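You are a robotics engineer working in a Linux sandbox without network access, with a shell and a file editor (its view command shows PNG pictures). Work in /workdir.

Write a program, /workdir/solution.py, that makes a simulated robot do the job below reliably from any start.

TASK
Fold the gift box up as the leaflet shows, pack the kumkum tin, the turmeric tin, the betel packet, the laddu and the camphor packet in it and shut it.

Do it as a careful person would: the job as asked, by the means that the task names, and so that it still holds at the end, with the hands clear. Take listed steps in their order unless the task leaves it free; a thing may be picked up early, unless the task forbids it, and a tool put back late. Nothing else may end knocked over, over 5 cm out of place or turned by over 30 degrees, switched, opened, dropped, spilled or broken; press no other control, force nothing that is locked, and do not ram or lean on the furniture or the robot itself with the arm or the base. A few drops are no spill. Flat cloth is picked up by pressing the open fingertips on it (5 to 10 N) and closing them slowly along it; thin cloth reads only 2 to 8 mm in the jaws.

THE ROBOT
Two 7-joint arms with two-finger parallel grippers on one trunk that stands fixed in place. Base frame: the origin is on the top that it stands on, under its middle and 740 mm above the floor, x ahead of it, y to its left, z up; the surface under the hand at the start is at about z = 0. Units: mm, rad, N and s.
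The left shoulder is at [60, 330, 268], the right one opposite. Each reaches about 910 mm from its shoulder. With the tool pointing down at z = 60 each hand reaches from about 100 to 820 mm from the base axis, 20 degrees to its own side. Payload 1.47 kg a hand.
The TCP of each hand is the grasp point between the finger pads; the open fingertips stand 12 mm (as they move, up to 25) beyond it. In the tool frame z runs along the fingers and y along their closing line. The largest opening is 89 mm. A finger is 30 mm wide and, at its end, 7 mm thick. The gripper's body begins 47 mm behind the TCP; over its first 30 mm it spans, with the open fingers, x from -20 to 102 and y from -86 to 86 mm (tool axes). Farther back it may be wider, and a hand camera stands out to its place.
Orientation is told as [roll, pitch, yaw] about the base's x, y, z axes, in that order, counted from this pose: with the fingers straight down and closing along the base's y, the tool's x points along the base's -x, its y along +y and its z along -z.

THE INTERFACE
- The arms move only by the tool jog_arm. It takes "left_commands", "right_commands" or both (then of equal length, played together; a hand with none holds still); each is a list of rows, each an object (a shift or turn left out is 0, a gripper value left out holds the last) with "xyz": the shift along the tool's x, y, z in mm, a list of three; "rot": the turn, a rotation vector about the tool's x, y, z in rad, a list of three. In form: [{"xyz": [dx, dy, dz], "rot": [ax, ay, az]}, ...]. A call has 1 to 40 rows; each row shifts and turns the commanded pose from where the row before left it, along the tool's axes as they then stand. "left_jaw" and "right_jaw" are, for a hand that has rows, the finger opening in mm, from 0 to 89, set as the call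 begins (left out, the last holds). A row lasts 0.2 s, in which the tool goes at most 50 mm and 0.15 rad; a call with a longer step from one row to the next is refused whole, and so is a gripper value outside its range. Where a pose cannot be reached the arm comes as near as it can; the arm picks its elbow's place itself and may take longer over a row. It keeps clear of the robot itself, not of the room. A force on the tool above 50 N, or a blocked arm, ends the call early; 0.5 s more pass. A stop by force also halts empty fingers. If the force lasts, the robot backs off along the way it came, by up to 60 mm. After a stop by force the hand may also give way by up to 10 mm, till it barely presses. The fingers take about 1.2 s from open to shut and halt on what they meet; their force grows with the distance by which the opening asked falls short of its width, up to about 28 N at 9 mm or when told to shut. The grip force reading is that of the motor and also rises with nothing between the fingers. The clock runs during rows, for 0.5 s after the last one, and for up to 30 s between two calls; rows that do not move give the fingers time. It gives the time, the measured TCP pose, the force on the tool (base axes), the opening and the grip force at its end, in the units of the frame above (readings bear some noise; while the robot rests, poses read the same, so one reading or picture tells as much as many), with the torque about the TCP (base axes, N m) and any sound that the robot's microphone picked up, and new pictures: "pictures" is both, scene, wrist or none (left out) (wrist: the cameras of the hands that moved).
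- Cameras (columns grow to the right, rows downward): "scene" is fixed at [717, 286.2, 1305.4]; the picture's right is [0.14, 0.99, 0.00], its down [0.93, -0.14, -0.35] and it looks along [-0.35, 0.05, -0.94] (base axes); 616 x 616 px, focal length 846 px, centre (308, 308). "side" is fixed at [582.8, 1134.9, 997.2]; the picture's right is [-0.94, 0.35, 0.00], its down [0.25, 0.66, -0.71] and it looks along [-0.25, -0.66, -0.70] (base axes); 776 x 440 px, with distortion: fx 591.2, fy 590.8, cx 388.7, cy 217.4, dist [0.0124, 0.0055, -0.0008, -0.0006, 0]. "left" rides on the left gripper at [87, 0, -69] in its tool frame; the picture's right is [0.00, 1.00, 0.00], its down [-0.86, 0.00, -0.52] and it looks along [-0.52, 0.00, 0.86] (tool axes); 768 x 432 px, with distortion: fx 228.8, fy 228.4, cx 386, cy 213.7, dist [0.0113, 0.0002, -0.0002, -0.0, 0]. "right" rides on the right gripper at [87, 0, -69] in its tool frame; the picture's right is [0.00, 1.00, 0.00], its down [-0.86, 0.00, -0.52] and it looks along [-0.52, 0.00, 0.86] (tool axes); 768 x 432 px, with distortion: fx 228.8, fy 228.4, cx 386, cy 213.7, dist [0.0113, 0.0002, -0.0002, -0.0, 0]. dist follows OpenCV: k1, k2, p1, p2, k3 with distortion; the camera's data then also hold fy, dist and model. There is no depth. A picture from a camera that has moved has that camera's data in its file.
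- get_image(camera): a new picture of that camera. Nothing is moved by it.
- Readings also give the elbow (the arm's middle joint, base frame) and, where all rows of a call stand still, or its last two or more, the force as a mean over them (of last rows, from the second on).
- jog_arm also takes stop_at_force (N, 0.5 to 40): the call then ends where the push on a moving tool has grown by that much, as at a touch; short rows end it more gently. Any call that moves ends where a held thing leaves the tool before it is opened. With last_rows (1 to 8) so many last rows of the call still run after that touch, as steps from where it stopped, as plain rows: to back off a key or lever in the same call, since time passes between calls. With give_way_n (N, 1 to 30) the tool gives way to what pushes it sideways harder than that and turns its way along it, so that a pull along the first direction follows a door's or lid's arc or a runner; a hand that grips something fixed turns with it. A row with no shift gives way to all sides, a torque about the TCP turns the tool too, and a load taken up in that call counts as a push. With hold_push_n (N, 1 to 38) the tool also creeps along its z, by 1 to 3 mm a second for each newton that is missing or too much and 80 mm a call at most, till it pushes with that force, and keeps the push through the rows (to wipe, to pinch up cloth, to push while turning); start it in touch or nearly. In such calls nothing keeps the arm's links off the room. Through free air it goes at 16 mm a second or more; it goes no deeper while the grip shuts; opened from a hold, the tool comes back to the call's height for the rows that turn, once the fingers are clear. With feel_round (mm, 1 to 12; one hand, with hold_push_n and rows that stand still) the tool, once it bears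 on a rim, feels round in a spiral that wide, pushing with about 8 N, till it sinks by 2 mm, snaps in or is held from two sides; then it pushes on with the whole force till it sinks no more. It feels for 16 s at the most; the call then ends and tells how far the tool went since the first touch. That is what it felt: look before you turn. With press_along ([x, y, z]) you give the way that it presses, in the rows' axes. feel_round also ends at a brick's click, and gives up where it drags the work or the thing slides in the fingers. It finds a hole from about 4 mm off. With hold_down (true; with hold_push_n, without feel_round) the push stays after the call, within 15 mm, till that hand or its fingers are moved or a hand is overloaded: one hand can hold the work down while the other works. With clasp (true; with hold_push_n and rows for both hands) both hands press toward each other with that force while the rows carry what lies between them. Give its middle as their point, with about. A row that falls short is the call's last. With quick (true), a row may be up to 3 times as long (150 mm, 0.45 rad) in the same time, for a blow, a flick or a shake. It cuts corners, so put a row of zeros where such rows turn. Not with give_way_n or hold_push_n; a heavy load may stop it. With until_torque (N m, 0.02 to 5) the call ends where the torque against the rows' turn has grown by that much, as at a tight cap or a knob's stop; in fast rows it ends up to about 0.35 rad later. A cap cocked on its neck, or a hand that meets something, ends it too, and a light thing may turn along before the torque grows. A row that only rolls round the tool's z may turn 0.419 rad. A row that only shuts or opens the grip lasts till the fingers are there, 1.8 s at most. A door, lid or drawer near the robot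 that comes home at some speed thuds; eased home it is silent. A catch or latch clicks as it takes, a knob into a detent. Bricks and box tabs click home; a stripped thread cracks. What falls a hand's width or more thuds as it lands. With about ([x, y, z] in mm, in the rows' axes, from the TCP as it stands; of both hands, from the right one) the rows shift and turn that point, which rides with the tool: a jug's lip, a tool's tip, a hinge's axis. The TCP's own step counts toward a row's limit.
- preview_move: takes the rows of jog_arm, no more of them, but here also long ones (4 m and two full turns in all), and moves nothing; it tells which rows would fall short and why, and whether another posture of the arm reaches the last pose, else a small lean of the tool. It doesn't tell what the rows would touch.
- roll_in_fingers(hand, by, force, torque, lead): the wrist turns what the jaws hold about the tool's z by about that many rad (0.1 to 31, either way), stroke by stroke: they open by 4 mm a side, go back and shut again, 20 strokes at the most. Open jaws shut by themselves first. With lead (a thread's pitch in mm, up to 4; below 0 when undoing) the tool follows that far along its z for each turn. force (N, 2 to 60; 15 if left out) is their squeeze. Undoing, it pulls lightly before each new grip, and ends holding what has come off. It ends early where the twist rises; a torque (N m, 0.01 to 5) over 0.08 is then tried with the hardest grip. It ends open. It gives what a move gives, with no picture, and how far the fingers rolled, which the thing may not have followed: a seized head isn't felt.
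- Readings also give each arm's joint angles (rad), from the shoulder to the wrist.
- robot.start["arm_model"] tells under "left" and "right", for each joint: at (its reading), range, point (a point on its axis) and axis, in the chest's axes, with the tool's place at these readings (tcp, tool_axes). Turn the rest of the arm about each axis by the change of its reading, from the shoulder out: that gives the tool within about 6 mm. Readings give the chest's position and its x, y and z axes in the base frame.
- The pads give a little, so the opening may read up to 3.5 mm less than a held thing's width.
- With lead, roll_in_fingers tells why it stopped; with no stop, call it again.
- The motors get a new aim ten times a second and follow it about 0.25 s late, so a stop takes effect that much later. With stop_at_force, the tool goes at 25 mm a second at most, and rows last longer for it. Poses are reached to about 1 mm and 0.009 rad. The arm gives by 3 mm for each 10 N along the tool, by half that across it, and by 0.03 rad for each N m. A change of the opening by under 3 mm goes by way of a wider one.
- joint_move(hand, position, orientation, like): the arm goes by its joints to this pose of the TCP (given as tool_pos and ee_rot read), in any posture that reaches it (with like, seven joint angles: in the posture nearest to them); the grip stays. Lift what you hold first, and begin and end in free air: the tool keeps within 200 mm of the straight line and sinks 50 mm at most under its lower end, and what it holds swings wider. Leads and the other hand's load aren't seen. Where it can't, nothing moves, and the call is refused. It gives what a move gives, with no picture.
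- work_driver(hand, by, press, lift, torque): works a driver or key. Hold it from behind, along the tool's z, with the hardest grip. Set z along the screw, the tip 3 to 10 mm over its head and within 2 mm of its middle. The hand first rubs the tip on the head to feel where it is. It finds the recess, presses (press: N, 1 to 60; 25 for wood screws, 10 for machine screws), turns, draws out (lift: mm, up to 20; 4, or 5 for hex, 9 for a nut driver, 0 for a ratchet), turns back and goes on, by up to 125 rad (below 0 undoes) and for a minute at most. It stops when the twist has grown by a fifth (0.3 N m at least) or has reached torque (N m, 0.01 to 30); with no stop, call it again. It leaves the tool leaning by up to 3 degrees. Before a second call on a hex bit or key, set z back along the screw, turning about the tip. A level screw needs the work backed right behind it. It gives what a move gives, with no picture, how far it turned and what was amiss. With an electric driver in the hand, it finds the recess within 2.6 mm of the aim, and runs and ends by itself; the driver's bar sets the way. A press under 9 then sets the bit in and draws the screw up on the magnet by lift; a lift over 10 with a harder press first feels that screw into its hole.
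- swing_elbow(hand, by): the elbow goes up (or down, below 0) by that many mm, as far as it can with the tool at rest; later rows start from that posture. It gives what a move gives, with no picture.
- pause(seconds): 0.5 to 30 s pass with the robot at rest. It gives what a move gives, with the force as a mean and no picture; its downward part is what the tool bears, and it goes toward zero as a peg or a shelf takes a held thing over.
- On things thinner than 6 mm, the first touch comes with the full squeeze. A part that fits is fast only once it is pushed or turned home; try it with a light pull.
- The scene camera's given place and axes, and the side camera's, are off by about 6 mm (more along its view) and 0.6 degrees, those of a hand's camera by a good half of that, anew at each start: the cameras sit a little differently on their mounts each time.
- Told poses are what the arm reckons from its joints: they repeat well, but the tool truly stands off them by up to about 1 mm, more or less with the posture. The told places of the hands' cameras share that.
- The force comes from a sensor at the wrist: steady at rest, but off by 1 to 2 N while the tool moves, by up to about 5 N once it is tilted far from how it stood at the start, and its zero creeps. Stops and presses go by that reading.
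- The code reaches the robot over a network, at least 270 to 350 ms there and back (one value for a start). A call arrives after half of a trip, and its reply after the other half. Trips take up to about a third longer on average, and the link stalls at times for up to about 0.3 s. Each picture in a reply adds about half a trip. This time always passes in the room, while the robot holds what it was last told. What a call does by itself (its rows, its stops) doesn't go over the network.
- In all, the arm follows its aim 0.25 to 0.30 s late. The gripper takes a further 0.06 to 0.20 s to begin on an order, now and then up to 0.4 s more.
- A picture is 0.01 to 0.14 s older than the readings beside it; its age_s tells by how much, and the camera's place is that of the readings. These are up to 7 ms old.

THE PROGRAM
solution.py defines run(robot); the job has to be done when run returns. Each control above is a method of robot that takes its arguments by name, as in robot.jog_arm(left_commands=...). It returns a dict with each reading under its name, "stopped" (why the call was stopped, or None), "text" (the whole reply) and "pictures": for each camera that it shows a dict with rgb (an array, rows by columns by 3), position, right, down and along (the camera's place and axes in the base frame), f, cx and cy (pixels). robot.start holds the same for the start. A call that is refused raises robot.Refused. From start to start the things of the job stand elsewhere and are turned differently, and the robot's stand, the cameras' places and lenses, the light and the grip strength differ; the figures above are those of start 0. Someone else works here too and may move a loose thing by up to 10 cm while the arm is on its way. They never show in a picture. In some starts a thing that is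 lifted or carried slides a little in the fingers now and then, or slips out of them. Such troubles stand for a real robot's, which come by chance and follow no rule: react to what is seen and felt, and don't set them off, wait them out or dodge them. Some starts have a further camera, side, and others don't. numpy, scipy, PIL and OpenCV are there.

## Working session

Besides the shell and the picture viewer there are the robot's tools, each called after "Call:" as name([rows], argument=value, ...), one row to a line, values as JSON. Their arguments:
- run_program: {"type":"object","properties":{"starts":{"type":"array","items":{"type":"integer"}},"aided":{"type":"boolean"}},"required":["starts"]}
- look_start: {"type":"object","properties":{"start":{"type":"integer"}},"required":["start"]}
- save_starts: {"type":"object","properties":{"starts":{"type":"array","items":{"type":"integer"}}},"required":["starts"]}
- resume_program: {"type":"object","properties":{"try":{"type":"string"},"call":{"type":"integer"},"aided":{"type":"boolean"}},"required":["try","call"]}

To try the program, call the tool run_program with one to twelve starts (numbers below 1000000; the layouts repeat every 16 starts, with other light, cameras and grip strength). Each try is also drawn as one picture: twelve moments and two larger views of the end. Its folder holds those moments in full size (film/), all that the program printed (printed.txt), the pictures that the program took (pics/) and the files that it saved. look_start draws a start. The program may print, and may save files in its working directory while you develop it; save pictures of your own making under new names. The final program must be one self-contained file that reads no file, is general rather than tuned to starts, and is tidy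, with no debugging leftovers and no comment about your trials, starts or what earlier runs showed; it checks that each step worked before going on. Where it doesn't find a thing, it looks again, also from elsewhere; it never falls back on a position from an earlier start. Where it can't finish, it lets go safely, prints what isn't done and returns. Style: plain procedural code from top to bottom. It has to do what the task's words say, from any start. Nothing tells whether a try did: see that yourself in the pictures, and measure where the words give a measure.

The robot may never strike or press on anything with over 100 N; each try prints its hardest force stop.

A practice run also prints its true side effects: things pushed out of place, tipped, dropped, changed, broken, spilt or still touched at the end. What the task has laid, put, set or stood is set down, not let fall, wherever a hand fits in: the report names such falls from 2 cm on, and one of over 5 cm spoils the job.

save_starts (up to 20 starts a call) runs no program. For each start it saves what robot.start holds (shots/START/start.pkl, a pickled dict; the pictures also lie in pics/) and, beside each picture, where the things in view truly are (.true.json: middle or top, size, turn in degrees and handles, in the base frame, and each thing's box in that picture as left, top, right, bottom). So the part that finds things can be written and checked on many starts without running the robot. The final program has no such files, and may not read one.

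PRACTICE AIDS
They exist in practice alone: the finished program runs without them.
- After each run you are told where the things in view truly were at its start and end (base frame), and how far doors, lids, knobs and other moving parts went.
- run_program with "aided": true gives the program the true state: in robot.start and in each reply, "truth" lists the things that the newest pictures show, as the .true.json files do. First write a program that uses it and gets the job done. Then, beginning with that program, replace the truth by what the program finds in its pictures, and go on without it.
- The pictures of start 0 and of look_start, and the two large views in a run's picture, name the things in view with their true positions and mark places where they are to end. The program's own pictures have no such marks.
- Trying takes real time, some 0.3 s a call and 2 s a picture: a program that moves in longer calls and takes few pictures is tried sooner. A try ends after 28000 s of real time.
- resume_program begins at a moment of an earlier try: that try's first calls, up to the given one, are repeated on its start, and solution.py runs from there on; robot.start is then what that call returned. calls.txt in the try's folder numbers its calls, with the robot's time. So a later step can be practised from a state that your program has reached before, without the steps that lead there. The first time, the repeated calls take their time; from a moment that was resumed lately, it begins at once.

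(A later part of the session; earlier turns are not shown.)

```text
truly, parts that move: gift box left lid wing turns from 90 (shut) to 0 (open) degrees: 0 at the start, 0 to 162.3 on the way, 92.3 at the end; gift box left back ear turns from 90 (shut) to 0 (open) degrees: 0 at the start, -17.7 to 150.9 on the way, 89.6 at the end; gift box left side turns from 90 (shut) to 0 (open) degrees: 0 at the start, 0 to 144.4 on the way, 89.7 at the end; gift box lid turns from 90 (shut) to 0 (open) degrees: -0 at the start, -2.9 to 93.6 on the way, 93.6 at the end; gift box back wall turns from 90 (shut) to 0 (open) degrees: -0 at the start, -4.8 to 90.5 on the way, 89.3 at the end; gift box lid flap turns from 90 (shut) to 0 (open) degrees: -0 at the start, -1.8 to 115.7 on the way, 86.4 at the end; gift box left front ear turns from 90 (shut) to 0 (open) degrees: -0 at the start, -17.5 to 149.9 on the way, 89.6 at the end; gift box front wall turns from 90 (shut) to 0 (open) degrees: -0 at the start, -0 to 91.9 on the way, 89.4 at the end

start 132: the program ran to its end; ended at 1314 s after 649 calls; force stops 0; side effects: none; picture: runs/113_start132/film.png
truly, at the start (base frame, mm): gift box middle [232.0, 244.0, 2.0], turned 166.0 degrees; kumkum tin middle [235.0, 559.0, 19.0], turned 68.0 degrees; gift box inside top [232.0, 243.0, 3.0], turned 166.0 degrees; turmeric tin middle [244.0, 641.0, 19.0], turned 72.0 degrees; betel packet middle [82.0, 588.0, 19.0], turned 80.0 degrees; laddu middle [165.0, 615.0, 24.0], turned 76.0 degrees; camphor packet middle [96.0, 674.0, 19.0], turned 84.0 degrees; gift box leaflet middle [516.0, 175.0, 133.0], turned -98.0 degrees; gift box left lid wing middle [303.0, 45.0, 2.0], turned to 0.0 degrees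 (shut 90.0, open 0.0); gift box left back ear middle [334.0, 128.0, 2.0], turned to 0.0 degrees (shut 90.0, open 0.0); gift box left side middle [356.0, 214.0, 2.0], turned to 0.0 degrees (shut 90.0, open 0.0); gift box lid middle [191.0, 75.0, 2.0], turned to -0.0 degrees (shut 90.0, open 0.0); gift box back wall middle [211.0, 157.0, 2.0], turned to -0.0 degrees (shut 90.0, open 0.0); gift box lid flap middle [172.0, -3.0, 2.0], turned to 0.0 degrees (shut 90.0, open 0.0); purple felt board middle [165.0, 615.0, 5.0], turned 78.0 degrees; gift box left front ear middle [377.0, 302.0, 2.0], turned to -0.0 degrees (shut 90.0, open 0.0)
truly, at the end (base frame, mm): gift box middle [330.0, -125.0, 2.0], turned 179.0 degrees; kumkum tin middle [383.0, -154.0, 13.0], turned -18.0 degrees; gift box inside top [330.0, -126.0, 3.0], turned 179.0 degrees; turmeric tin middle [274.0, -152.0, 13.0], turned -35.0 degrees; betel packet middle [366.0, -96.0, 13.0], turned -1.0 degrees; laddu middle [329.0, -153.0, 18.0], turned -74.0 degrees; camphor packet middle [293.0, -95.0, 13.0], turned -1.0 degrees; gift box wall top middle [331.0, -64.0, 52.0], turned to 91.6 degrees (shut 90.0, open 0.0); gift box lid middle [330.0, -130.0, 49.0], turned to 93.8 degrees (shut 90.0, open 0.0); gift box inner wall middle [331.0, -68.0, 27.0], turned to 87.6 degrees (shut 90.0, open 0.0); gift box front wall middle [331.0, -60.0, 27.0], turned to 89.4 degrees (shut 90.0, open 0.0); gift box lid flap middle [331.0, -71.0, 25.0], turned to 86.2 degrees (shut 90.0, open 0.0); gift box right front ear middle [259.0, -62.0, 27.0], turned to 89.6 degrees (shut 90.0, open 0.0); gift box left front ear middle [404.0, -65.0, 27.0], turned to 89.6 degrees (shut 90.0, open 0.0); gift box back wall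 middle [329.0, -189.0, 27.0], turned to 89.2 degrees (shut 90.0, open 0.0); gift box right lid wing middle [233.0, -127.0, 31.0], turned to 91.5 degrees (shut 90.0, open 0.0)
truly, parts that move: gift box left lid wing turns from 90 (shut) to 0 (open) degrees: 0 at the start, 0 to 162.4 on the way, 92.2 at the end; gift box left back ear turns from 90 (shut) to 0 (open) degrees: 0 at the start, -21 to 149.3 on the way, 89.5 at the end; gift box left side turns from 90 (shut) to 0 (open) degrees: 0 at the start, 0 to 145.9 on the way, 89.6 at the end; gift box lid turns from 90 (shut) to 0 (open) degrees: -0 at the start, -2.1 to 93.8 on the way, 93.8 at the end; gift box back wall turns from 90 (shut) to 0 (open) degrees: -0 at the start, -1.7 to 90.5 on the way, 89.2 at the end; gift box lid flap turns from 90 (shut) to 0 (open) degrees: 0 at the start, -1.6 to 115.8 on the way, 86.2 at the end; gift box left front ear turns from 90 (shut) to 0 (open) degrees: -0 at the start, -20.8 to 147.9 on the way, 89.6 at the end; gift box front wall turns from 90 (shut) to 0 (open) degrees: -0 at the start, -0 to 91.1 on the way, 89.4 at the end
Trying again, as the box cannot be made out.

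start 134: the program ran to its end; ended at 1132 s after 579 calls; force stops 0; side effects: none; picture: runs/113_start134/film.png
truly, at the start (base frame, mm): gift box middle [587.0, 462.0, 2.0], turned -127.0 degrees; kumkum tin middle [439.0, 122.0, 19.0], turned 19.0 degrees; gift box inside top [588.0, 461.0, 3.0], turned -127.0 degrees; turmeric tin middle [507.0, 169.0, 19.0], turned 23.0 degrees; betel packet middle [360.0, 256.0, 19.0], turned 31.0 degrees; laddu middle [435.0, 211.0, 24.0], turned 27.0 degrees; camphor packet middle [434.0, 302.0, 19.0], turned 35.0 degrees; gift box inner wall middle [470.0, 551.0, 2.0], turned to -0.0 degrees (shut 90.0, open 0.0); gift box right front ear middle [439.0, 415.0, 2.0], turned to -0.0 degrees (shut 90.0, open 0.0); gift box wall top middle [492.0, 534.0, 2.0], turned to -0.0 degrees (shut 90.0, open 0.0); gift box front wall middle [515.0, 516.0, 2.0], turned to -0.0 degrees (shut 90.0, open 0.0); purple felt board middle [435.0, 211.0, 5.0], turned 29.0 degrees; gift box right side middle [510.0, 361.0, 2.0], turned to 0.0 degrees (shut 90.0, open 0.0); gift box leaflet middle [459.0, 803.0, 133.0], turned 36.0 degrees; gift box left front ear middle [592.0, 618.0, 2.0], turned to -0.0 degrees (shut 90.0, open 0.0); gift box right back ear middle [582.0, 307.0, 2.0], turned to 0.0 degrees (shut 90.0, open 0.0)
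truly, at the end (base frame, mm): gift box middle [326.0, -30.0, 2.0], turned -175.0 degrees; kumkum tin middle [383.0, -55.0, 13.0], turned -35.0 degrees; gift box inside top [327.0, -32.0, 3.0], turned -175.0 degrees; turmeric tin middle [274.0, -62.0, 13.0], turned -66.0 degrees; betel packet middle [359.0, 0.0, 13.0], turned 5.0 degrees; laddu middle [329.0, -59.0, 18.0], turned -60.0 degrees; camphor packet middle [288.0, -4.0, 13.0], turned 4.0 degrees; gift box wall top middle [321.0, 30.0, 53.0], turned to 90.2 degrees (shut 90.0, open 0.0); gift box lid middle [327.0, -36.0, 50.0], turned to 92.9 degrees (shut 90.0, open 0.0); gift box lid flap middle [322.0, 23.0, 27.0], turned to 87.1 degrees (shut 90.0, open 0.0); gift box inner wall middle [322.0, 27.0, 27.0], turned to 89.0 degrees (shut 90.0, open 0.0); gift box front wall middle [321.0, 34.0, 27.0], turned to 89.4 degrees (shut 90.0, open 0.0); gift box right front ear middle [249.0, 24.0, 27.0], turned to 89.6 degrees (shut 90.0, open 0.0); gift box left front ear middle [393.0, 36.0, 27.0], turned to 89.6 degrees (shut 90.0, open 0.0); gift box left lid wing middle [423.0, -26.0, 31.0], turned to 92.3 degrees (shut 90.0, open 0.0); gift box back wall middle [332.0, -95.0, 27.0], turned to 89.2 degrees (shut 90.0, open 0.0)
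truly, parts that move: gift box inner wall turns from 90 (shut) to 0 (open) degrees: -0 at the start, -0 to 119.8 on the way, 89 at the end; gift box right front ear turns from 90 (shut) to 0 (open) degrees: -0 at the start, -21.4 to 148.7 on the way, 89.6 at the end; gift box wall top turns from 90 (shut) to 0 (open) degrees: -0 at the start, -0 to 90.4 on the way, 90.2 at the end; gift box front wall turns from 90 (shut) to 0 (open) degrees: -0 at the start, -0 to 91.6 on the way, 89.4 at the end; gift box right side turns from 90 (shut) to 0 (open) degrees: 0 at the start, 0 to 146.1 on the way, 89.2 at the end; gift box left front ear turns from 90 (shut) to 0 (open) degrees: -0 at the start, -21.8 to 148 on the way, 89.6 at the end; gift box right back ear turns from 90 (shut) to 0 (open) degrees: 0 at the start, -21.6 to 150.5 on the way, 89.5 at the end; gift box left side turns from 90 (shut) to 0 (open) degrees: 0 at the start, 0 to 146.4 on the way, 89.2 at the end

start 135: the program ran to its end; ended at 809 s after 470 calls; force stops 0; side effects: none; picture: runs/113_start135/film.png
truly, at the start (base frame, mm): gift box middle [129.0, -62.0, 2.0], turned -93.0 degrees; kumkum tin middle [342.0, 364.0, 19.0], turned 168.0 degrees; gift box inside top [131.0, -62.0, 3.0], turned -93.0 degrees; turmeric tin middle [260.0, 359.0, 19.0], turned 172.0 degrees; betel packet middle [340.0, 208.0, 19.0], turned 180.0 degrees; laddu middle [299.0, 285.0, 24.0], turned 176.0 degrees; camphor packet middle [253.0, 207.0, 19.0], turned -176.0 degrees; gift box leaflet middle [544.0, -69.0, 133.0], turned -90.0 degrees; gift box left lid wing middle [313.0, 43.0, 2.0], turned to 0.0 degrees (shut 90.0, open 0.0); gift box lid flap middle [383.0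, -77.0, 2.0], turned to 0.0 degrees (shut 90.0, open 0.0); gift box lid middle [303.0, -72.0, 2.0], turned to -0.0 degrees (shut 90.0, open 0.0); gift box left back ear middle [226.0, 60.0, 2.0], turned to 0.0 degrees (shut 90.0, open 0.0); gift box back wall middle [219.0, -67.0, 2.0], turned to -0.0 degrees (shut 90.0, open 0.0); purple felt board middle [299.0, 285.0, 5.0], turned 178.0 degrees; gift box left side middle [137.0, 65.0, 2.0], turned to 0.0 degrees (shut 90.0, open 0.0); gift box right lid wing middle [299.0, -188.0, 2.0], turned to 0.0 degrees (shut 90.0, open 0.0)
truly, at the end (base frame, mm): gift box middle [294.0, -46.0, 2.0], turned 168.0 degrees; kumkum tin middle [342.0, 364.0, 19.0], turned 168.0 degrees; gift box inside top [294.0, -47.0, 3.0], turned 168.0 degrees; turmeric tin middle [260.0, 359.0, 19.0], turned 172.0 degrees; betel packet middle [340.0, 208.0, 19.0], turned 180.0 degrees; laddu middle [299.0, 285.0, 24.0], turned 176.0 degrees; camphor packet middle [253.0, 207.0, 19.0], turned -176.0 degrees; gift box right front ear middle [235.0, 33.0, 29.0], turned to 82.8 degrees (shut 90.0, open 0.0); gift box right side middle [193.0, -24.0, 27.0], turned to 86.1 degrees (shut 90.0, open 0.0); gift box front wall middle [313.0, 42.0, 2.0], turned to 0.0 degrees (shut 90.0, open 0.0); gift box wall top middle [319.0, 70.0, 2.0], turned to -0.0 degrees (shut 90.0, open 0.0); gift box inner wall middle [325.0, 98.0, 2.0], turned to -0.0 degrees (shut 90.0, open 0.0); gift box right back ear middle [208.0, -92.0, 29.0], turned to 84.2 degrees (shut 90.0, open 0.0); gift box left front ear middle [381.0, 2.0, 29.0], turned to 82.4 degrees (shut 90.0, open 0.0); gift box left side middle [395.0, -67.0, 27.0], turned to 85.8 degrees (shut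 90.0, open 0.0); gift box back wall middle [275.0, -133.0, 2.0], turned to 0.0 degrees (shut 90.0, open 0.0)
truly, parts that move: gift box left lid wing turns from 90 (shut) to 0 (open) degrees: 0 at the start, 0 to 0.6 on the way, 0.6 at the end; gift box lid flap turns from 90 (shut) to 0 (open) degrees: 0 at the start, 0 to 0 on the way, 0 at the end; gift box lid turns from 90 (shut) to 0 (open) degrees: -0 at the start, -0.1 to 0.1 on the way, -0 at the end; gift box left back ear turns from 90 (shut) to 0 (open) degrees: 0 at the start, -30 to 150.4 on the way, 84.8 at the end; gift box back wall turns from 90 (shut) to 0 (open) degrees: -0 at the start, -1.2 to 0.9 on the way, 0 at the end; gift box left side turns from 90 (shut) to 0 (open) degrees: 0 at the start, 0 to 149.3 on the way, 85.8 at the end; gift box right lid wing turns from 90 (shut) to 0 (open) degrees: 0 at the start, 0 to 0.5 on the way, 0.5 at the end; gift box right back ear turns from 90 (shut) to 0 (open) degrees: 0 at the start, -29.2 to 148.9 on the way, 84.2 at the end
Trying again, as an ear did not stay in.
Trying again, as the left hand missed an ear.
Trying again, as the left hand missed an ear.
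Trying again, as the right hand missed an ear.
Trying again, as the right hand missed an ear.
Trying again, as the left hand missed an ear.
Trying again, as the left hand missed an ear.
Trying again, as the right hand missed an ear.
Trying again, as the left hand missed an ear.
Trying again, as the left hand missed an ear.
Trying again, as the right hand missed an ear.
Trying again, as the right hand missed an ear.
Trying again, as the right hand missed an ear.
Trying again, as the right hand missed an ear.
Trying again, as the right hand missed an ear.
Trying again, as the left hand missed an ear.
Gave up, as the right hand missed an ear. Not done: fold the box, pack the kumkum tin, pack the turmeric tin, pack the betel packet, pack the laddu, pack the camphor packet, shut the lid.

start 136: the program ran to its end; ended at 1281 s after 660 calls; force stops 0; side effects: none; picture: runs/113_start136/film.png
truly, at the start (base frame, mm): gift box middle [209.0, 273.0, 2.0], turned -127.0 degrees; kumkum tin middle [428.0, 465.0, 19.0], turned -46.0 degrees; gift box inside top [211.0, 272.0, 3.0], turned -127.0 degrees; turmeric tin middle [499.0, 423.0, 19.0], turned -42.0 degrees; betel packet middle [518.0, 592.0, 19.0], turned -34.0 degrees; laddu middle [508.0, 505.0, 24.0], turned -38.0 degrees; camphor packet middle [591.0, 544.0, 19.0], turned -30.0 degrees; gift box leaflet middle [531.0, 35.0, 133.0], turned -138.0 degrees; gift box lid flap middle [413.0, 120.0, 2.0], turned to 0.0 degrees (shut 90.0, open 0.0); purple felt board middle [508.0, 505.0, 5.0], turned -36.0 degrees; gift box right lid wing middle [282.0, 74.0, 2.0], turned to 0.0 degrees (shut 90.0, open 0.0); gift box lid middle [349.0, 168.0, 2.0], turned to -0.0 degrees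 (shut 90.0, open 0.0); gift box left side middle [286.0, 375.0, 2.0], turned to 0.0 degrees (shut 90.0, open 0.0); gift box left front ear middle [214.0, 429.0, 2.0], turned to -0.0 degrees (shut 90.0, open 0.0); gift box left back ear middle [357.0, 321.0, 2.0], turned to 0.0 degrees (shut 90.0, open 0.0); gift box back wall middle [281.0, 219.0, 2.0], turned to -0.0 degrees (shut 90.0, open 0.0)
truly, at the end (base frame, mm): gift box middle [346.0, 216.0, 2.0], turned 1.0 degrees; kumkum tin middle [291.0, 237.0, 13.0], turned -166.0 degrees; gift box inside top [345.0, 218.0, 3.0], turned 1.0 degrees; turmeric tin middle [400.0, 243.0, 13.0], turned -92.0 degrees; betel packet middle [311.0, 192.0, 13.0], turned -179.0 degrees; laddu middle [346.0, 241.0, 18.0], turned -93.0 degrees; camphor packet middle [384.0, 189.0, 13.0], turned 1.0 degrees; gift box wall top middle [347.0, 155.0, 52.0], turned to 91.5 degrees (shut 90.0, open 0.0); gift box lid middle [345.0, 222.0, 50.0], turned to 93.2 degrees (shut 90.0, open 0.0); gift box inner wall middle [347.0, 159.0, 27.0], turned to 87.7 degrees (shut 90.0, open 0.0); gift box lid flap middle [346.0, 163.0, 26.0], turned to 86.8 degrees (shut 90.0, open 0.0); gift box front wall middle [347.0, 152.0, 27.0], turned to 89.4 degrees (shut 90.0, open 0.0); gift box left front ear middle [274.0, 154.0, 27.0], turned to 89.6 degrees (shut 90.0, open 0.0); gift box right front ear middle [419.0, 157.0, 27.0], turned to 89.6 degrees (shut 90.0, open 0.0); gift box back wall middle [344.0, 281.0, 27.0], turned to 89.4 degrees (shut 90.0, open 0.0); gift box left lid wing middle [249.0, 218.0, 31.0], turned to 90.8 degrees (shut 90.0, open 0.0)
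truly, parts that move: gift box lid flap turns from 90 (shut) to 0 (open) degrees: 0 at the start, -2.2 to 114.8 on the way, 86.8 at the end; gift box right lid wing turns from 90 (shut) to 0 (open) degrees: 0 at the start, 0 to 163.1 on the way, 92.5 at the end; gift box lid turns from 90 (shut) to 0 (open) degrees: -0 at the start, -0.2 to 93.2 on the way, 93.2 at the end; gift box left side turns from 90 (shut) to 0 (open) degrees: 0 at the start, 0 to 145.4 on the way, 89.6 at the end; gift box left front ear turns from 90 (shut) to 0 (open) degrees: -0 at the start, -19.7 to 149.2 on the way, 89.6 at the end; gift box left back ear turns from 90 (shut) to 0 (open) degrees: 0 at the start, -19.9 to 148.6 on the way, 89.6 at the end; gift box back wall turns from 90 (shut) to 0 (open) degrees: -0 at the start, -1.4 to 90.5 on the way, 89.4 at the end; gift box right back ear turns from 90 (shut) to 0 (open) degrees: 0 at the start, -17.9 to 146.8 on the way, 89.6 at the end
Trying again, as the inner wall does not lie against the front wall.

start 137: the program ran to its end; ended at 1099 s after 599 calls; force stops 0; side effects: none; picture: runs/113_start137/film.png
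truly, at the start (base frame, mm): gift box middle [259.0, -12.0, 2.0], turned 70.0 degrees; kumkum tin middle [186.0, -224.0, 19.0], turned -106.0 degrees; gift box inside top [257.0, -11.0, 3.0], turned 70.0 degrees; turmeric tin middle [186.0, -307.0, 19.0], turned -102.0 degrees; betel packet middle [341.0, -236.0, 19.0], turned -94.0 degrees; laddu middle [262.0, -272.0, 24.0], turned -98.0 degrees; camphor packet middle [337.0, -323.0, 19.0], turned -90.0 degrees; gift box inner wall middle [397.0, -62.0, 2.0], turned to -0.0 degrees (shut 90.0, open 0.0); gift box wall top middle [370.0, -52.0, 2.0], turned to -0.0 degrees (shut 90.0, open 0.0); gift box front wall middle [343.0, -43.0, 2.0], turned to -0.0 degrees (shut 90.0, open 0.0); gift box right front ear middle [387.0, 77.0, 2.0], turned to -0.0 degrees (shut 90.0, open 0.0); gift box left front ear middle [300.0, -162.0, 2.0], turned to -0.0 degrees (shut 90.0, open 0.0); gift box right side middle [302.0, 108.0, 2.0], turned to 0.0 degrees (shut 90.0, open 0.0); purple felt board middle [262.0, -272.0, 5.0], turned -96.0 degrees; gift box left side middle [215.0, -132.0, 2.0], turned to 0.0 degrees (shut 90.0, open 0.0); gift box back wall middle [174.0, 19.0, 2.0], turned to -0.0 degrees (shut 90.0, open 0.0)
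truly, at the end (base frame, mm): gift box middle [333.0, -11.0, 2.0], turned -4.0 degrees; kumkum tin middle [283.0, 17.0, 13.0], turned 10.0 degrees; gift box inside top [333.0, -9.0, 3.0], turned -4.0 degrees; turmeric tin middle [392.0, 8.0, 13.0], turned 153.0 degrees; betel packet middle [296.0, -34.0, 13.0], turned 0.0 degrees; laddu middle [336.0, 13.0, 18.0], turned -49.0 degrees; camphor packet middle [368.0, -42.0, 13.0], turned -4.0 degrees; gift box wall top middle [329.0, -72.0, 53.0], turned to 90.4 degrees (shut 90.0, open 0.0); gift box lid middle [333.0, -4.0, 52.0], turned to 93.3 degrees (shut 90.0, open 0.0); gift box lid flap middle [329.0, -64.0, 29.0], turned to 86.4 degrees (shut 90.0, open 0.0); gift box inner wall middle [329.0, -68.0, 27.0], turned to 88.8 degrees (shut 90.0, open 0.0); gift box front wall middle [328.0, -75.0, 27.0], turned to 89.4 degrees (shut 90.0, open 0.0); gift box left front ear middle [256.0, -67.0, 27.0], turned to 89.6 degrees (shut 90.0, open 0.0); gift box right front ear middle [401.0, -77.0, 27.0], turned to 89.6 degrees (shut 90.0, open 0.0); gift box left lid wing middle [237.0, 0.0, 33.0], turned to 91.9 degrees (shut 90.0, open 0.0); gift box right lid wing middle [430.0, -13.0, 33.0], turned to 89.3 degrees (shut 90.0, open 0.0)
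truly, parts that move: gift box inner wall turns from 90 (shut) to 0 (open) degrees: -0 at the start, -0 to 109.2 on the way, 88.8 at the end; gift box wall top turns from 90 (shut) to 0 (open) degrees: -0 at the start, -0 to 96.3 on the way, 90.4 at the end; gift box front wall turns from 90 (shut) to 0 (open) degrees: -0 at the start, -0 to 91.2 on the way, 89.4 at the end; gift box right front ear turns from 90 (shut) to 0 (open) degrees: -0 at the start, -25.1 to 149.5 on the way, 89.6 at the end; gift box left front ear turns from 90 (shut) to 0 (open) degrees: -0 at the start, -25.1 to 149.7 on the way, 89.6 at the end; gift box right side turns from 90 (shut) to 0 (open) degrees: 0 at the start, 0 to 147.6 on the way, 89.3 at the end; gift box left side turns from 90 (shut) to 0 (open) degrees: 0 at the start, 0 to 147.7 on the way, 89.3 at the end; gift box back wall turns from 90 (shut) to 0 (open) degrees: -0 at the start, -1.6 to 90.5 on the way, 87.6 at the end

start 138: the program ran to its end; ended at 1160 s after 597 calls; force stops 0; side effects: none; picture: runs/113_start138/film.png
truly, at the start (base frame, mm): gift box middle [514.0, -618.0, 2.0], turned -37.0 degrees; kumkum tin middle [370.0, -178.0, 19.0], turned -132.0 degrees; gift box inside top [515.0, -616.0, 3.0], turned -37.0 degrees; turmeric tin middle [333.0, -251.0, 19.0], turned -128.0 degrees; betel packet middle [504.0, -258.0, 19.0], turned -120.0 degrees; laddu middle [417.0, -254.0, 24.0], turned -124.0 degrees; camphor packet middle [461.0, -334.0, 19.0], turned -116.0 degrees; gift box left side middle [413.0, -540.0, 2.0], turned to 0.0 degrees (shut 90.0, open 0.0); gift box left back ear middle [468.0, -469.0, 2.0], turned to 0.0 degrees (shut 90.0, open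 0.0); gift box left front ear middle [359.0, -612.0, 2.0], turned to -0.0 degrees (shut 90.0, open 0.0); gift box left lid wing middle [530.0, -406.0, 2.0], turned to 0.0 degrees (shut 90.0, open 0.0); purple felt board middle [417.0, -254.0, 5.0], turned -122.0 degrees; gift box back wall middle [569.0, -546.0, 2.0], turned to -0.0 degrees (shut 90.0, open 0.0); gift box lid middle [620.0, -479.0, 2.0], turned to -0.0 degrees (shut 90.0, open 0.0); gift box front wall middle [460.0, -689.0, 2.0], turned to -0.0 degrees (shut 90.0, open 0.0); gift box wall top middle [442.0, -712.0, 2.0], turned to -0.0 degrees (shut 90.0, open 0.0)
truly, at the end (base frame, mm): gift box middle [378.0, 64.0, 2.0], turned -171.0 degrees; kumkum tin middle [435.0, 48.0, 13.0], turned -26.0 degrees; gift box inside top [378.0, 63.0, 3.0], turned -171.0 degrees; turmeric tin middle [327.0, 31.0, 13.0], turned 15.0 degrees; betel packet middle [410.0, 95.0, 13.0], turned 9.0 degrees; laddu middle [382.0, 41.0, 18.0], turned 17.0 degrees; camphor packet middle [338.0, 87.0, 13.0], turned 9.0 degrees; gift box wall top middle [368.0, 124.0, 53.0], turned to 89.6 degrees (shut 90.0, open 0.0); gift box lid middle [379.0, 57.0, 51.0], turned to 93.5 degrees (shut 90.0, open 0.0); gift box lid flap middle [369.0, 116.0, 29.0], turned to 86.2 degrees (shut 90.0, open 0.0); gift box inner wall middle [369.0, 121.0, 28.0], turned to 89.6 degrees (shut 90.0, open 0.0); gift box front wall middle [368.0, 128.0, 27.0], turned to 89.4 degrees (shut 90.0, open 0.0); gift box left front ear middle [440.0, 136.0, 27.0], turned to 89.6 degrees (shut 90.0, open 0.0); gift box right front ear middle [297.0, 112.0, 27.0], turned to 89.6 degrees (shut 90.0, open 0.0); gift box right lid wing middle [284.0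, 44.0, 33.0], turned to 91.9 degrees (shut 90.0, open 0.0); gift box left lid wing middle [475.0, 76.0, 33.0], turned to 89.2 degrees (shut 90.0, open 0.0)
truly, parts that move: gift box left side turns from 90 (shut) to 0 (open) degrees: 0 at the start, 0 to 146.7 on the way, 89.2 at the end; gift box left back ear turns from 90 (shut) to 0 (open) degrees: 0 at the start, -23.1 to 150.5 on the way, 89.4 at the end; gift box left front ear turns from 90 (shut) to 0 (open) degrees: -0 at the start, -22.9 to 149.2 on the way, 89.6 at the end; gift box left lid wing turns from 90 (shut) to 0 (open) degrees: 0 at the start, -0.6 to 157.1 on the way, 89.2 at the end; gift box back wall turns from 90 (shut) to 0 (open) degrees: -0 at the start, -1.5 to 90.5 on the way, 87.6 at the end; gift box lid turns from 90 (shut) to 0 (open) degrees: -0 at the start, -3 to 93.5 on the way, 93.5 at the end; gift box front wall turns from 90 (shut) to 0 (open) degrees: -0 at the start, -0 to 92.1 on the way, 89.4 at the end; gift box wall top turns from 90 (shut) to 0 (open) degrees: -0 at the start, -1.5 to 90.4 on the way, 89.6 at the end
Trying again, as the right hand stopped short: stopped in row 10 (right hand): the held thing left the tool; the commanded pose is now the measured one.

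start 140: the program ran to its end; ended at 1260 s after 682 calls; force stops 0; side effects: none; picture: runs/113_start140/film.png
truly, at the start (base frame, mm): gift box middle [246.0, 401.0, 2.0], turned -131.0 degrees; kumkum tin middle [542.0, 375.0, 19.0], turned -8.0 degrees; gift box inside top [247.0, 400.0, 3.0], turned -131.0 degrees; turmeric tin middle [624.0, 386.0, 19.0], turned -4.0 degrees; betel packet middle [533.0, 530.0, 19.0], turned 4.0 degrees; laddu middle [579.0, 456.0, 24.0], turned 0.0 degrees; camphor packet middle [619.0, 538.0, 19.0], turned 8.0 degrees; gift box leaflet middle [500.0, 8.0, 133.0], turned -132.0 degrees; gift box left side middle [329.0, 497.0, 2.0], turned to 0.0 degrees (shut 90.0, open 0.0); gift box left back ear middle [396.0, 438.0, 2.0], turned to 0.0 degrees (shut 90.0, open 0.0); gift box left front ear middle [262.0, 556.0, 2.0], turned to -0.0 degrees (shut 90.0, open 0.0); gift box left lid wing middle [455.0, 372.0, 2.0], turned to 0.0 degrees (shut 90.0, open 0.0); gift box back wall middle [313.0, 342.0, 2.0], turned to -0.0 degrees (shut 90.0, open 0.0); gift box front wall middle [178.0, 460.0, 2.0], turned to -0.0 degrees (shut 90.0, open 0.0); gift box lid flap middle [437.0, 234.0, 2.0], turned to -0.0 degrees (shut 90.0, open 0.0); gift box wall top middle [156.0, 479.0, 2.0], turned to -0.0 degrees (shut 90.0, open 0.0)
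truly, at the end (base frame, mm): gift box middle [363.0, 248.0, 2.0], turned 12.0 degrees; kumkum tin middle [305.0, 259.0, 13.0], turned -50.0 degrees; gift box inside top [363.0, 250.0, 3.0], turned 12.0 degrees; turmeric tin middle [411.0, 284.0, 13.0], turned -31.0 degrees; betel packet middle [334.0, 214.0, 13.0], turned 12.0 degrees; laddu middle [357.0, 275.0, 18.0], turned -55.0 degrees; camphor packet middle [405.0, 228.0, 13.0], turned 12.0 degrees; gift box wall top middle [376.0, 188.0, 52.0], turned to 91.4 degrees (shut 90.0, open 0.0); gift box lid middle [361.0, 255.0, 52.0], turned to 93.2 degrees (shut 90.0, open 0.0); gift box lid flap middle [374.0, 196.0, 30.0], turned to 86.6 degrees (shut 90.0, open 0.0); gift box inner wall middle [375.0, 192.0, 27.0], turned to 87.8 degrees (shut 90.0, open 0.0); gift box front wall middle [376.0, 185.0, 27.0], turned to 89.4 degrees (shut 90.0, open 0.0); gift box left front ear middle [305.0, 173.0, 27.0], turned to 89.6 degrees (shut 90.0, open 0.0); gift box right front ear middle [446.0, 204.0, 27.0], turned to 89.6 degrees (shut 90.0, open 0.0); gift box left lid wing middle [268.0, 232.0, 33.0], turned to 91.8 degrees (shut 90.0, open 0.0); gift box right lid wing middle [456.0, 272.0, 33.0], turned to 92.6 degrees (shut 90.0, open 0.0)
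truly, parts that move: gift box left side turns from 90 (shut) to 0 (open) degrees: 0 at the start, 0 to 144.7 on the way, 89.4 at the end; gift box left back ear turns from 90 (shut) to 0 (open) degrees: 0 at the start, -18.1 to 150.1 on the way, 89.4 at the end; gift box left front ear turns from 90 (shut) to 0 (open) degrees: -0 at the start, -17.9 to 148.8 on the way, 89.6 at the end; gift box left lid wing turns from 90 (shut) to 0 (open) degrees: 0 at the start, -1.5 to 161.6 on the way, 91.8 at the end; gift box back wall turns from 90 (shut) to 0 (open) degrees: -0 at the start, -2.1 to 90.5 on the way, 87.6 at the end; gift box front wall turns from 90 (shut) to 0 (open) degrees: -0 at the start, -0 to 91.3 on the way, 89.4 at the end; gift box lid flap turns from 90 (shut) to 0 (open) degrees: -0 at the start, -1.3 to 115.4 on the way, 86.6 at the end; gift box wall top turns from 90 (shut) to 0 (open) degrees: -0 at the start, -0 to 96.9 on the way, 91.4 at the end
Trying again, as the inner wall does not lie against the front wall.
Trying again, as the fingers met something above the betel packet.

start 141: the program ran to its end; ended at 1605 s after 854 calls; force stops 0; side effects: none; picture: runs/113_start141/film.png
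truly, at the start (base frame, mm): gift box middle [300.0, 264.0, 2.0], turned 80.0 degrees; kumkum tin middle [592.0, 456.0, 19.0], turned 83.0 degrees; gift box inside top [298.0, 265.0, 3.0], turned 80.0 degrees; turmeric tin middle [579.0, 537.0, 19.0], turned 87.0 degrees; betel packet middle [436.0, 444.0, 19.0], turned 95.0 degrees; laddu middle [510.0, 491.0, 24.0], turned 91.0 degrees; camphor packet middle [427.0, 531.0, 19.0], turned 99.0 degrees; gift box leaflet middle [485.0, 29.0, 133.0], turned -129.0 degrees; gift box left front ear middle [366.0, 123.0, 2.0], turned to -0.0 degrees (shut 90.0, open 0.0); gift box inner wall middle [444.0, 238.0, 2.0], turned to -0.0 degrees (shut 90.0, open 0.0); gift box wall top middle [416.0, 243.0, 2.0], turned to -0.0 degrees (shut 90.0, open 0.0); gift box front wall middle [388.0, 249.0, 2.0], turned to -0.0 degrees (shut 90.0, open 0.0); gift box right side middle [322.0, 390.0, 2.0], turned to 0.0 degrees (shut 90.0, open 0.0); gift box left side middle [277.0, 139.0, 2.0], turned to 0.0 degrees (shut 90.0, open 0.0); gift box right front ear middle [411.0, 374.0, 2.0], turned to -0.0 degrees (shut 90.0, open 0.0); gift box right back ear middle [234.0, 405.0, 2.0], turned to 0.0 degrees (shut 90.0, open 0.0)
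truly, at the end (base frame, mm): gift box middle [330.0, 217.0, 2.0], turned 8.0 degrees; kumkum tin middle [270.0, 230.0, 13.0], turned 30.0 degrees; gift box inside top [330.0, 219.0, 3.0], turned 8.0 degrees; turmeric tin middle [378.0, 248.0, 13.0], turned 35.0 degrees; betel packet middle [295.0, 186.0, 13.0], turned 7.0 degrees; laddu middle [325.0, 240.0, 18.0], turned 36.0 degrees; camphor packet middle [368.0, 191.0, 13.0], turned 8.0 degrees; gift box wall top middle [338.0, 156.0, 52.0], turned to 92.6 degrees (shut 90.0, open 0.0); gift box lid middle [329.0, 224.0, 52.0], turned to 93.2 degrees (shut 90.0, open 0.0); gift box lid flap middle [337.0, 165.0, 30.0], turned to 86.5 degrees (shut 90.0, open 0.0); gift box inner wall middle [337.0, 160.0, 27.0], turned to 86.6 degrees (shut 90.0, open 0.0); gift box front wall middle [338.0, 153.0, 27.0], turned to 89.4 degrees (shut 90.0, open 0.0); gift box left front ear middle [266.0, 147.0, 27.0], turned to 89.6 degrees (shut 90.0, open 0.0); gift box right front ear middle [410.0, 166.0, 27.0], turned to 89.6 degrees (shut 90.0, open 0.0); gift box left lid wing middle [233.0, 208.0, 33.0], turned to 90.2 degrees (shut 90.0, open 0.0); gift box right lid wing middle [425.0, 234.0, 33.0], turned to 92.1 degrees (shut 90.0, open 0.0)
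truly, parts that move: gift box left front ear turns from 90 (shut) to 0 (open) degrees: -0 at the start, -33.3 to 147.6 on the way, 89.6 at the end; gift box inner wall turns from 90 (shut) to 0 (open) degrees: -0 at the start, -0 to 101.6 on the way, 86.6 at the end; gift box wall top turns from 90 (shut) to 0 (open) degrees: -0 at the start, -0 to 97.5 on the way, 92.6 at the end; gift box front wall turns from 90 (shut) to 0 (open) degrees: -0 at the start, -0 to 91 on the way, 89.4 at the end; gift box right side turns from 90 (shut) to 0 (open) degrees: 0 at the start, 0 to 149.9 on the way, 89.6 at the end; gift box left side turns from 90 (shut) to 0 (open) degrees: 0 at the start, 0 to 150.5 on the way, 89.6 at the end; gift box right front ear turns from 90 (shut) to 0 (open) degrees: -0 at the start, -31.2 to 147.5 on the way, 89.6 at the end; gift box right back ear turns from 90 (shut) to 0 (open) degrees: 0 at the start, -31.5 to 152.2 on the way, 89.4 at the end
Trying again, as the left hand stopped short: out of reach.
Trying again, as the left hand stopped short: out of reach.
Trying again, as the inner wall does not lie against the front wall.
Trying again, as the right hand could not press firmly.
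Trying again, as the right hand could not press firmly.
Trying again, as the right hand stopped short: out of reach.

start 142: the program ran to its end; ended at 2150 s after 1031 calls; force stops 6, the hardest at 54 N; side effects: none; picture: runs/113_start142/film.png
truly, at the start (base frame, mm): gift box middle [259.0, -172.0, 2.0], turned 89.0 degrees; kumkum tin middle [137.0, -470.0, 19.0], turned -168.0 degrees; gift box inside top [258.0, -172.0, 3.0], turned 89.0 degrees; turmeric tin middle [64.0, -508.0, 19.0], turned -164.0 degrees; betel packet middle [199.0, -613.0, 19.0], turned -156.0 degrees; laddu middle [130.0, -559.0, 24.0], turned -160.0 degrees; camphor packet middle [119.0, -649.0, 19.0], turned -152.0 degrees; gift box inner wall middle [406.0, -174.0, 2.0], turned to -0.0 degrees (shut 90.0, open 0.0); gift box right front ear middle [351.0, -47.0, 2.0], turned to -0.0 degrees (shut 90.0, open 0.0); gift box wall top middle [378.0, -174.0, 2.0], turned to -0.0 degrees (shut 90.0, open 0.0); gift box front wall middle [349.0, -174.0, 2.0], turned to -0.0 degrees (shut 90.0, open 0.0); purple felt board middle [130.0, -559.0, 5.0], turned -158.0 degrees; gift box right side middle [261.0, -45.0, 2.0], turned to 0.0 degrees (shut 90.0, open 0.0); gift box left front ear middle [348.0, -301.0, 2.0], turned to -0.0 degrees (shut 90.0, open 0.0); gift box right back ear middle [172.0, -44.0, 2.0], turned to 0.0 degrees (shut 90.0, open 0.0); gift box left side middle [258.0, -299.0, 2.0], turned to 0.0 degrees (shut 90.0, open 0.0)
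truly, at the end (base frame, mm): gift box middle [312.0, 184.0, 2.0], turned -179.0 degrees; kumkum tin middle [379.0, 175.0, 13.0], turned 139.0 degrees; gift box inside top [312.0, 182.0, 3.0], turned -179.0 degrees; turmeric tin middle [258.0, 164.0, 13.0], turned 157.0 degrees; betel packet middle [348.0, 214.0, 13.0], turned -179.0 degrees; laddu middle [317.0, 155.0, 18.0], turned 169.0 degrees; camphor packet middle [277.0, 211.0, 13.0], turned -180.0 degrees; gift box wall top middle [311.0, 245.0, 52.0], turned to 93.3 degrees (shut 90.0, open 0.0); gift box lid middle [312.0, 177.0, 51.0], turned to 94.2 degrees (shut 90.0, open 0.0); gift box lid flap middle [311.0, 236.0, 27.0], turned to 85.5 degrees (shut 90.0, open 0.0); gift box inner wall middle [311.0, 241.0, 27.0], turned to 85.9 degrees (shut 90.0, open 0.0); gift box front wall middle [311.0, 248.0, 27.0], turned to 89.5 degrees (shut 90.0, open 0.0); gift box left front ear middle [383.0, 246.0, 26.0], turned to 89.6 degrees (shut 90.0, open 0.0); gift box right front ear middle [240.0, 243.0, 26.0], turned to 89.6 degrees (shut 90.0, open 0.0); gift box left lid wing middle [407.0, 180.0, 32.0], turned to 95.5 degrees (shut 90.0, open 0.0); gift box back wall middle [313.0, 119.0, 27.0], turned to 87.7 degrees (shut 90.0, open 0.0)
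truly, parts that move: gift box inner wall turns from 90 (shut) to 0 (open) degrees: -0 at the start, -0 to 107.1 on the way, 85.9 at the end; gift box right front ear turns from 90 (shut) to 0 (open) degrees: -0 at the start, -24.8 to 149.7 on the way, 89.6 at the end; gift box wall top turns from 90 (shut) to 0 (open) degrees: -0 at the start, -0 to 97.4 on the way, 93.3 at the end; gift box front wall turns from 90 (shut) to 0 (open) degrees: -0 at the start, -0 to 90.9 on the way, 89.5 at the end; gift box right side turns from 90 (shut) to 0 (open) degrees: 0 at the start, 0 to 147.5 on the way, 91.5 at the end; gift box left front ear turns from 90 (shut) to 0 (open) degrees: -0 at the start, -30.4 to 150.2 on the way, 89.6 at the end; gift box right back ear turns from 90 (shut) to 0 (open) degrees: 0 at the start, -25 to 148.9 on the way, 89.5 at the end; gift box left side turns from 90 (shut) to 0 (open) degrees: 0 at the start, 0 to 149.6 on the way, 91.5 at the end
Trying again, as the right hand missed the lid.
Trying again, as the left hand stopped short: stopped in row 3 (left hand): the force on the tool passed its limit at 51 N (the readings are from after the stop); the commanded pose is now the measured one.
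Trying again, as the right hand stopped short: stopped in row 2 (right hand): the force on the tool passed its limit at 50 N (the readings are from after the stop); the commanded pose is now the measured one.
Trying again, as the right hand stopped short: stopped in row 2 (right hand): the force on the tool passed its limit at 50 N (the readings are from after the stop); the commanded pose is now the measured one.
Trying again, as the left hand missed the front wall.
Trying again, as the right hand missed the front wall.
Trying again, as the right hand missed the front wall.
Trying again, as the left hand missed the front wall.
Trying again, as the left hand stopped short: stopped in row 7 (left hand): the force on the tool passed its limit at 54 N (the readings are from after the stop); the commanded pose is now the measured one.
Trying again, as the left hand stopped short: stopped in row 7 (left hand): the force on the tool passed its limit at 54 N (the readings are from after the stop); the commanded pose is now the measured one.
Trying again, as the right hand stopped short: stopped in row 7 (right hand): the force on the tool passed its limit at 53 N (the readings are from after the stop); the commanded pose is now the measured one.
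```

```bash
cd /workdir; ls runs/113_start135 runs/113_start135/pics | head -60; head -20 runs/113_start135/calls.txt | cut -c1-250; cat dev2/sheet.py; cat dev2/refit.py | head -40
```

```text
runs/113_start135:
calls.txt
film
film.png
pics
printed.txt
solution.py

runs/113_start135/pics:
000_left.json
000_left.png
000_right.json
000_right.png
000_scene.json
000_scene.png
000_side.json
000_side.png
006_left.json
006_left.png
008_left.json
008_left.png
011_left.json
011_left.png
013_scene.json
013_scene.png
014_scene.json
014_scene.png
015_left.json
015_left.png
025_scene.json
025_scene.png
026_left.json
026_left.png
029_scene.json
029_scene.png
030_left.json
030_left.png
041_scene.json
041_scene.png
042_left.json
042_left.png
056_scene.json
056_scene.png
057_left.json
057_left.png
059_scene.json
059_scene.png
060_left.json
060_left.png
079_scene.json
079_scene.png
080_left.json
080_left.png
086_right.json
086_right.png
089_right.json
089_right.png
092_right.json
092_right.png
094_scene.json
1 7.9 s joint_move
2 11.4 s joint_move
3 15.1 s joint_move
4 15.4 s get_image
5 18.4 s joint_move
6 18.7 s get_image
7 22.7 s joint_move
8 23.1 s get_image
9 25.3 s joint_move
10 25.6 s get_image
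11 26.4 s get_image
12 27.0 s get_image
13 29.8 s jog_arm
14 31.2 s jog_arm
15 33.5 s jog_arm
16 35.0 s jog_arm
17 37.7 s jog_arm
18 39.0 s jog_arm
19 40.5 s jog_arm
20 40.8 s get_image
import sys,glob
from PIL import Image
d,lo,hi=sys.argv[1],int(sys.argv[2]),int(sys.argv[3])
fs=[f for f in sorted(glob.glob(f'runs/{d}/pics/*.png')) if lo<=int(f.split('/')[-1].split('_')[0])<=hi]
print([f.split('/')[-1] for f in fs])
W=1540;x=y=h=0
out=Image.new('RGB',(W,3000))
for f in fs:
    im=Image.open(f).convert('RGB')
    if x+im.width>W: x=0;y+=h;h=0
    out.paste(im,(x,y)); x+=im.width; h=max(h,im.height)
out.crop((0,0,W,y+h)).save('/tmp/v.png')
import sys,pickle,glob
src="".join(open(f).read() for f in sorted(glob.glob('/workdir/src/*.py')))
exec(src)
np.set_printoptions(precision=1,suppress=True,linewidth=200)
def short(n): return n[:2] if isinstance(n, str) else n[0][0] + "".join("+" if v > 0 else "-" for v in n[1:])
def load(run): return pickle.load(open(f'/workdir/runs/{run}/looks.pkl','rb'))
def setup(L):
    job.spot,job.folds,job.settled,job.mounts,job.mount_weight=L['spot'],dict(L['folds']),dict(L['settled']),L['mounts'],L['weight']
    job.gifts,job.packed={},[]
    job.readings={f'{h}_{k}':v for h in HANDS for k,v in (('tool_pos',[400,0,300]),('ee_rot',[0,0,0]))}
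    return [dict(prepared(p['name'],{**p,'rgb':cv2.imdecode(p['rgb'],1)}),arms=p['arms']) for p in L['pictures']]
def show(fit): return f"{fit.spot} share {fit.share:.2f} hits {fit.hits} "+" ".join("%s=%.0f"%(short(n),v) for n,v in fit.folds.items() if abs(v)>3)
```

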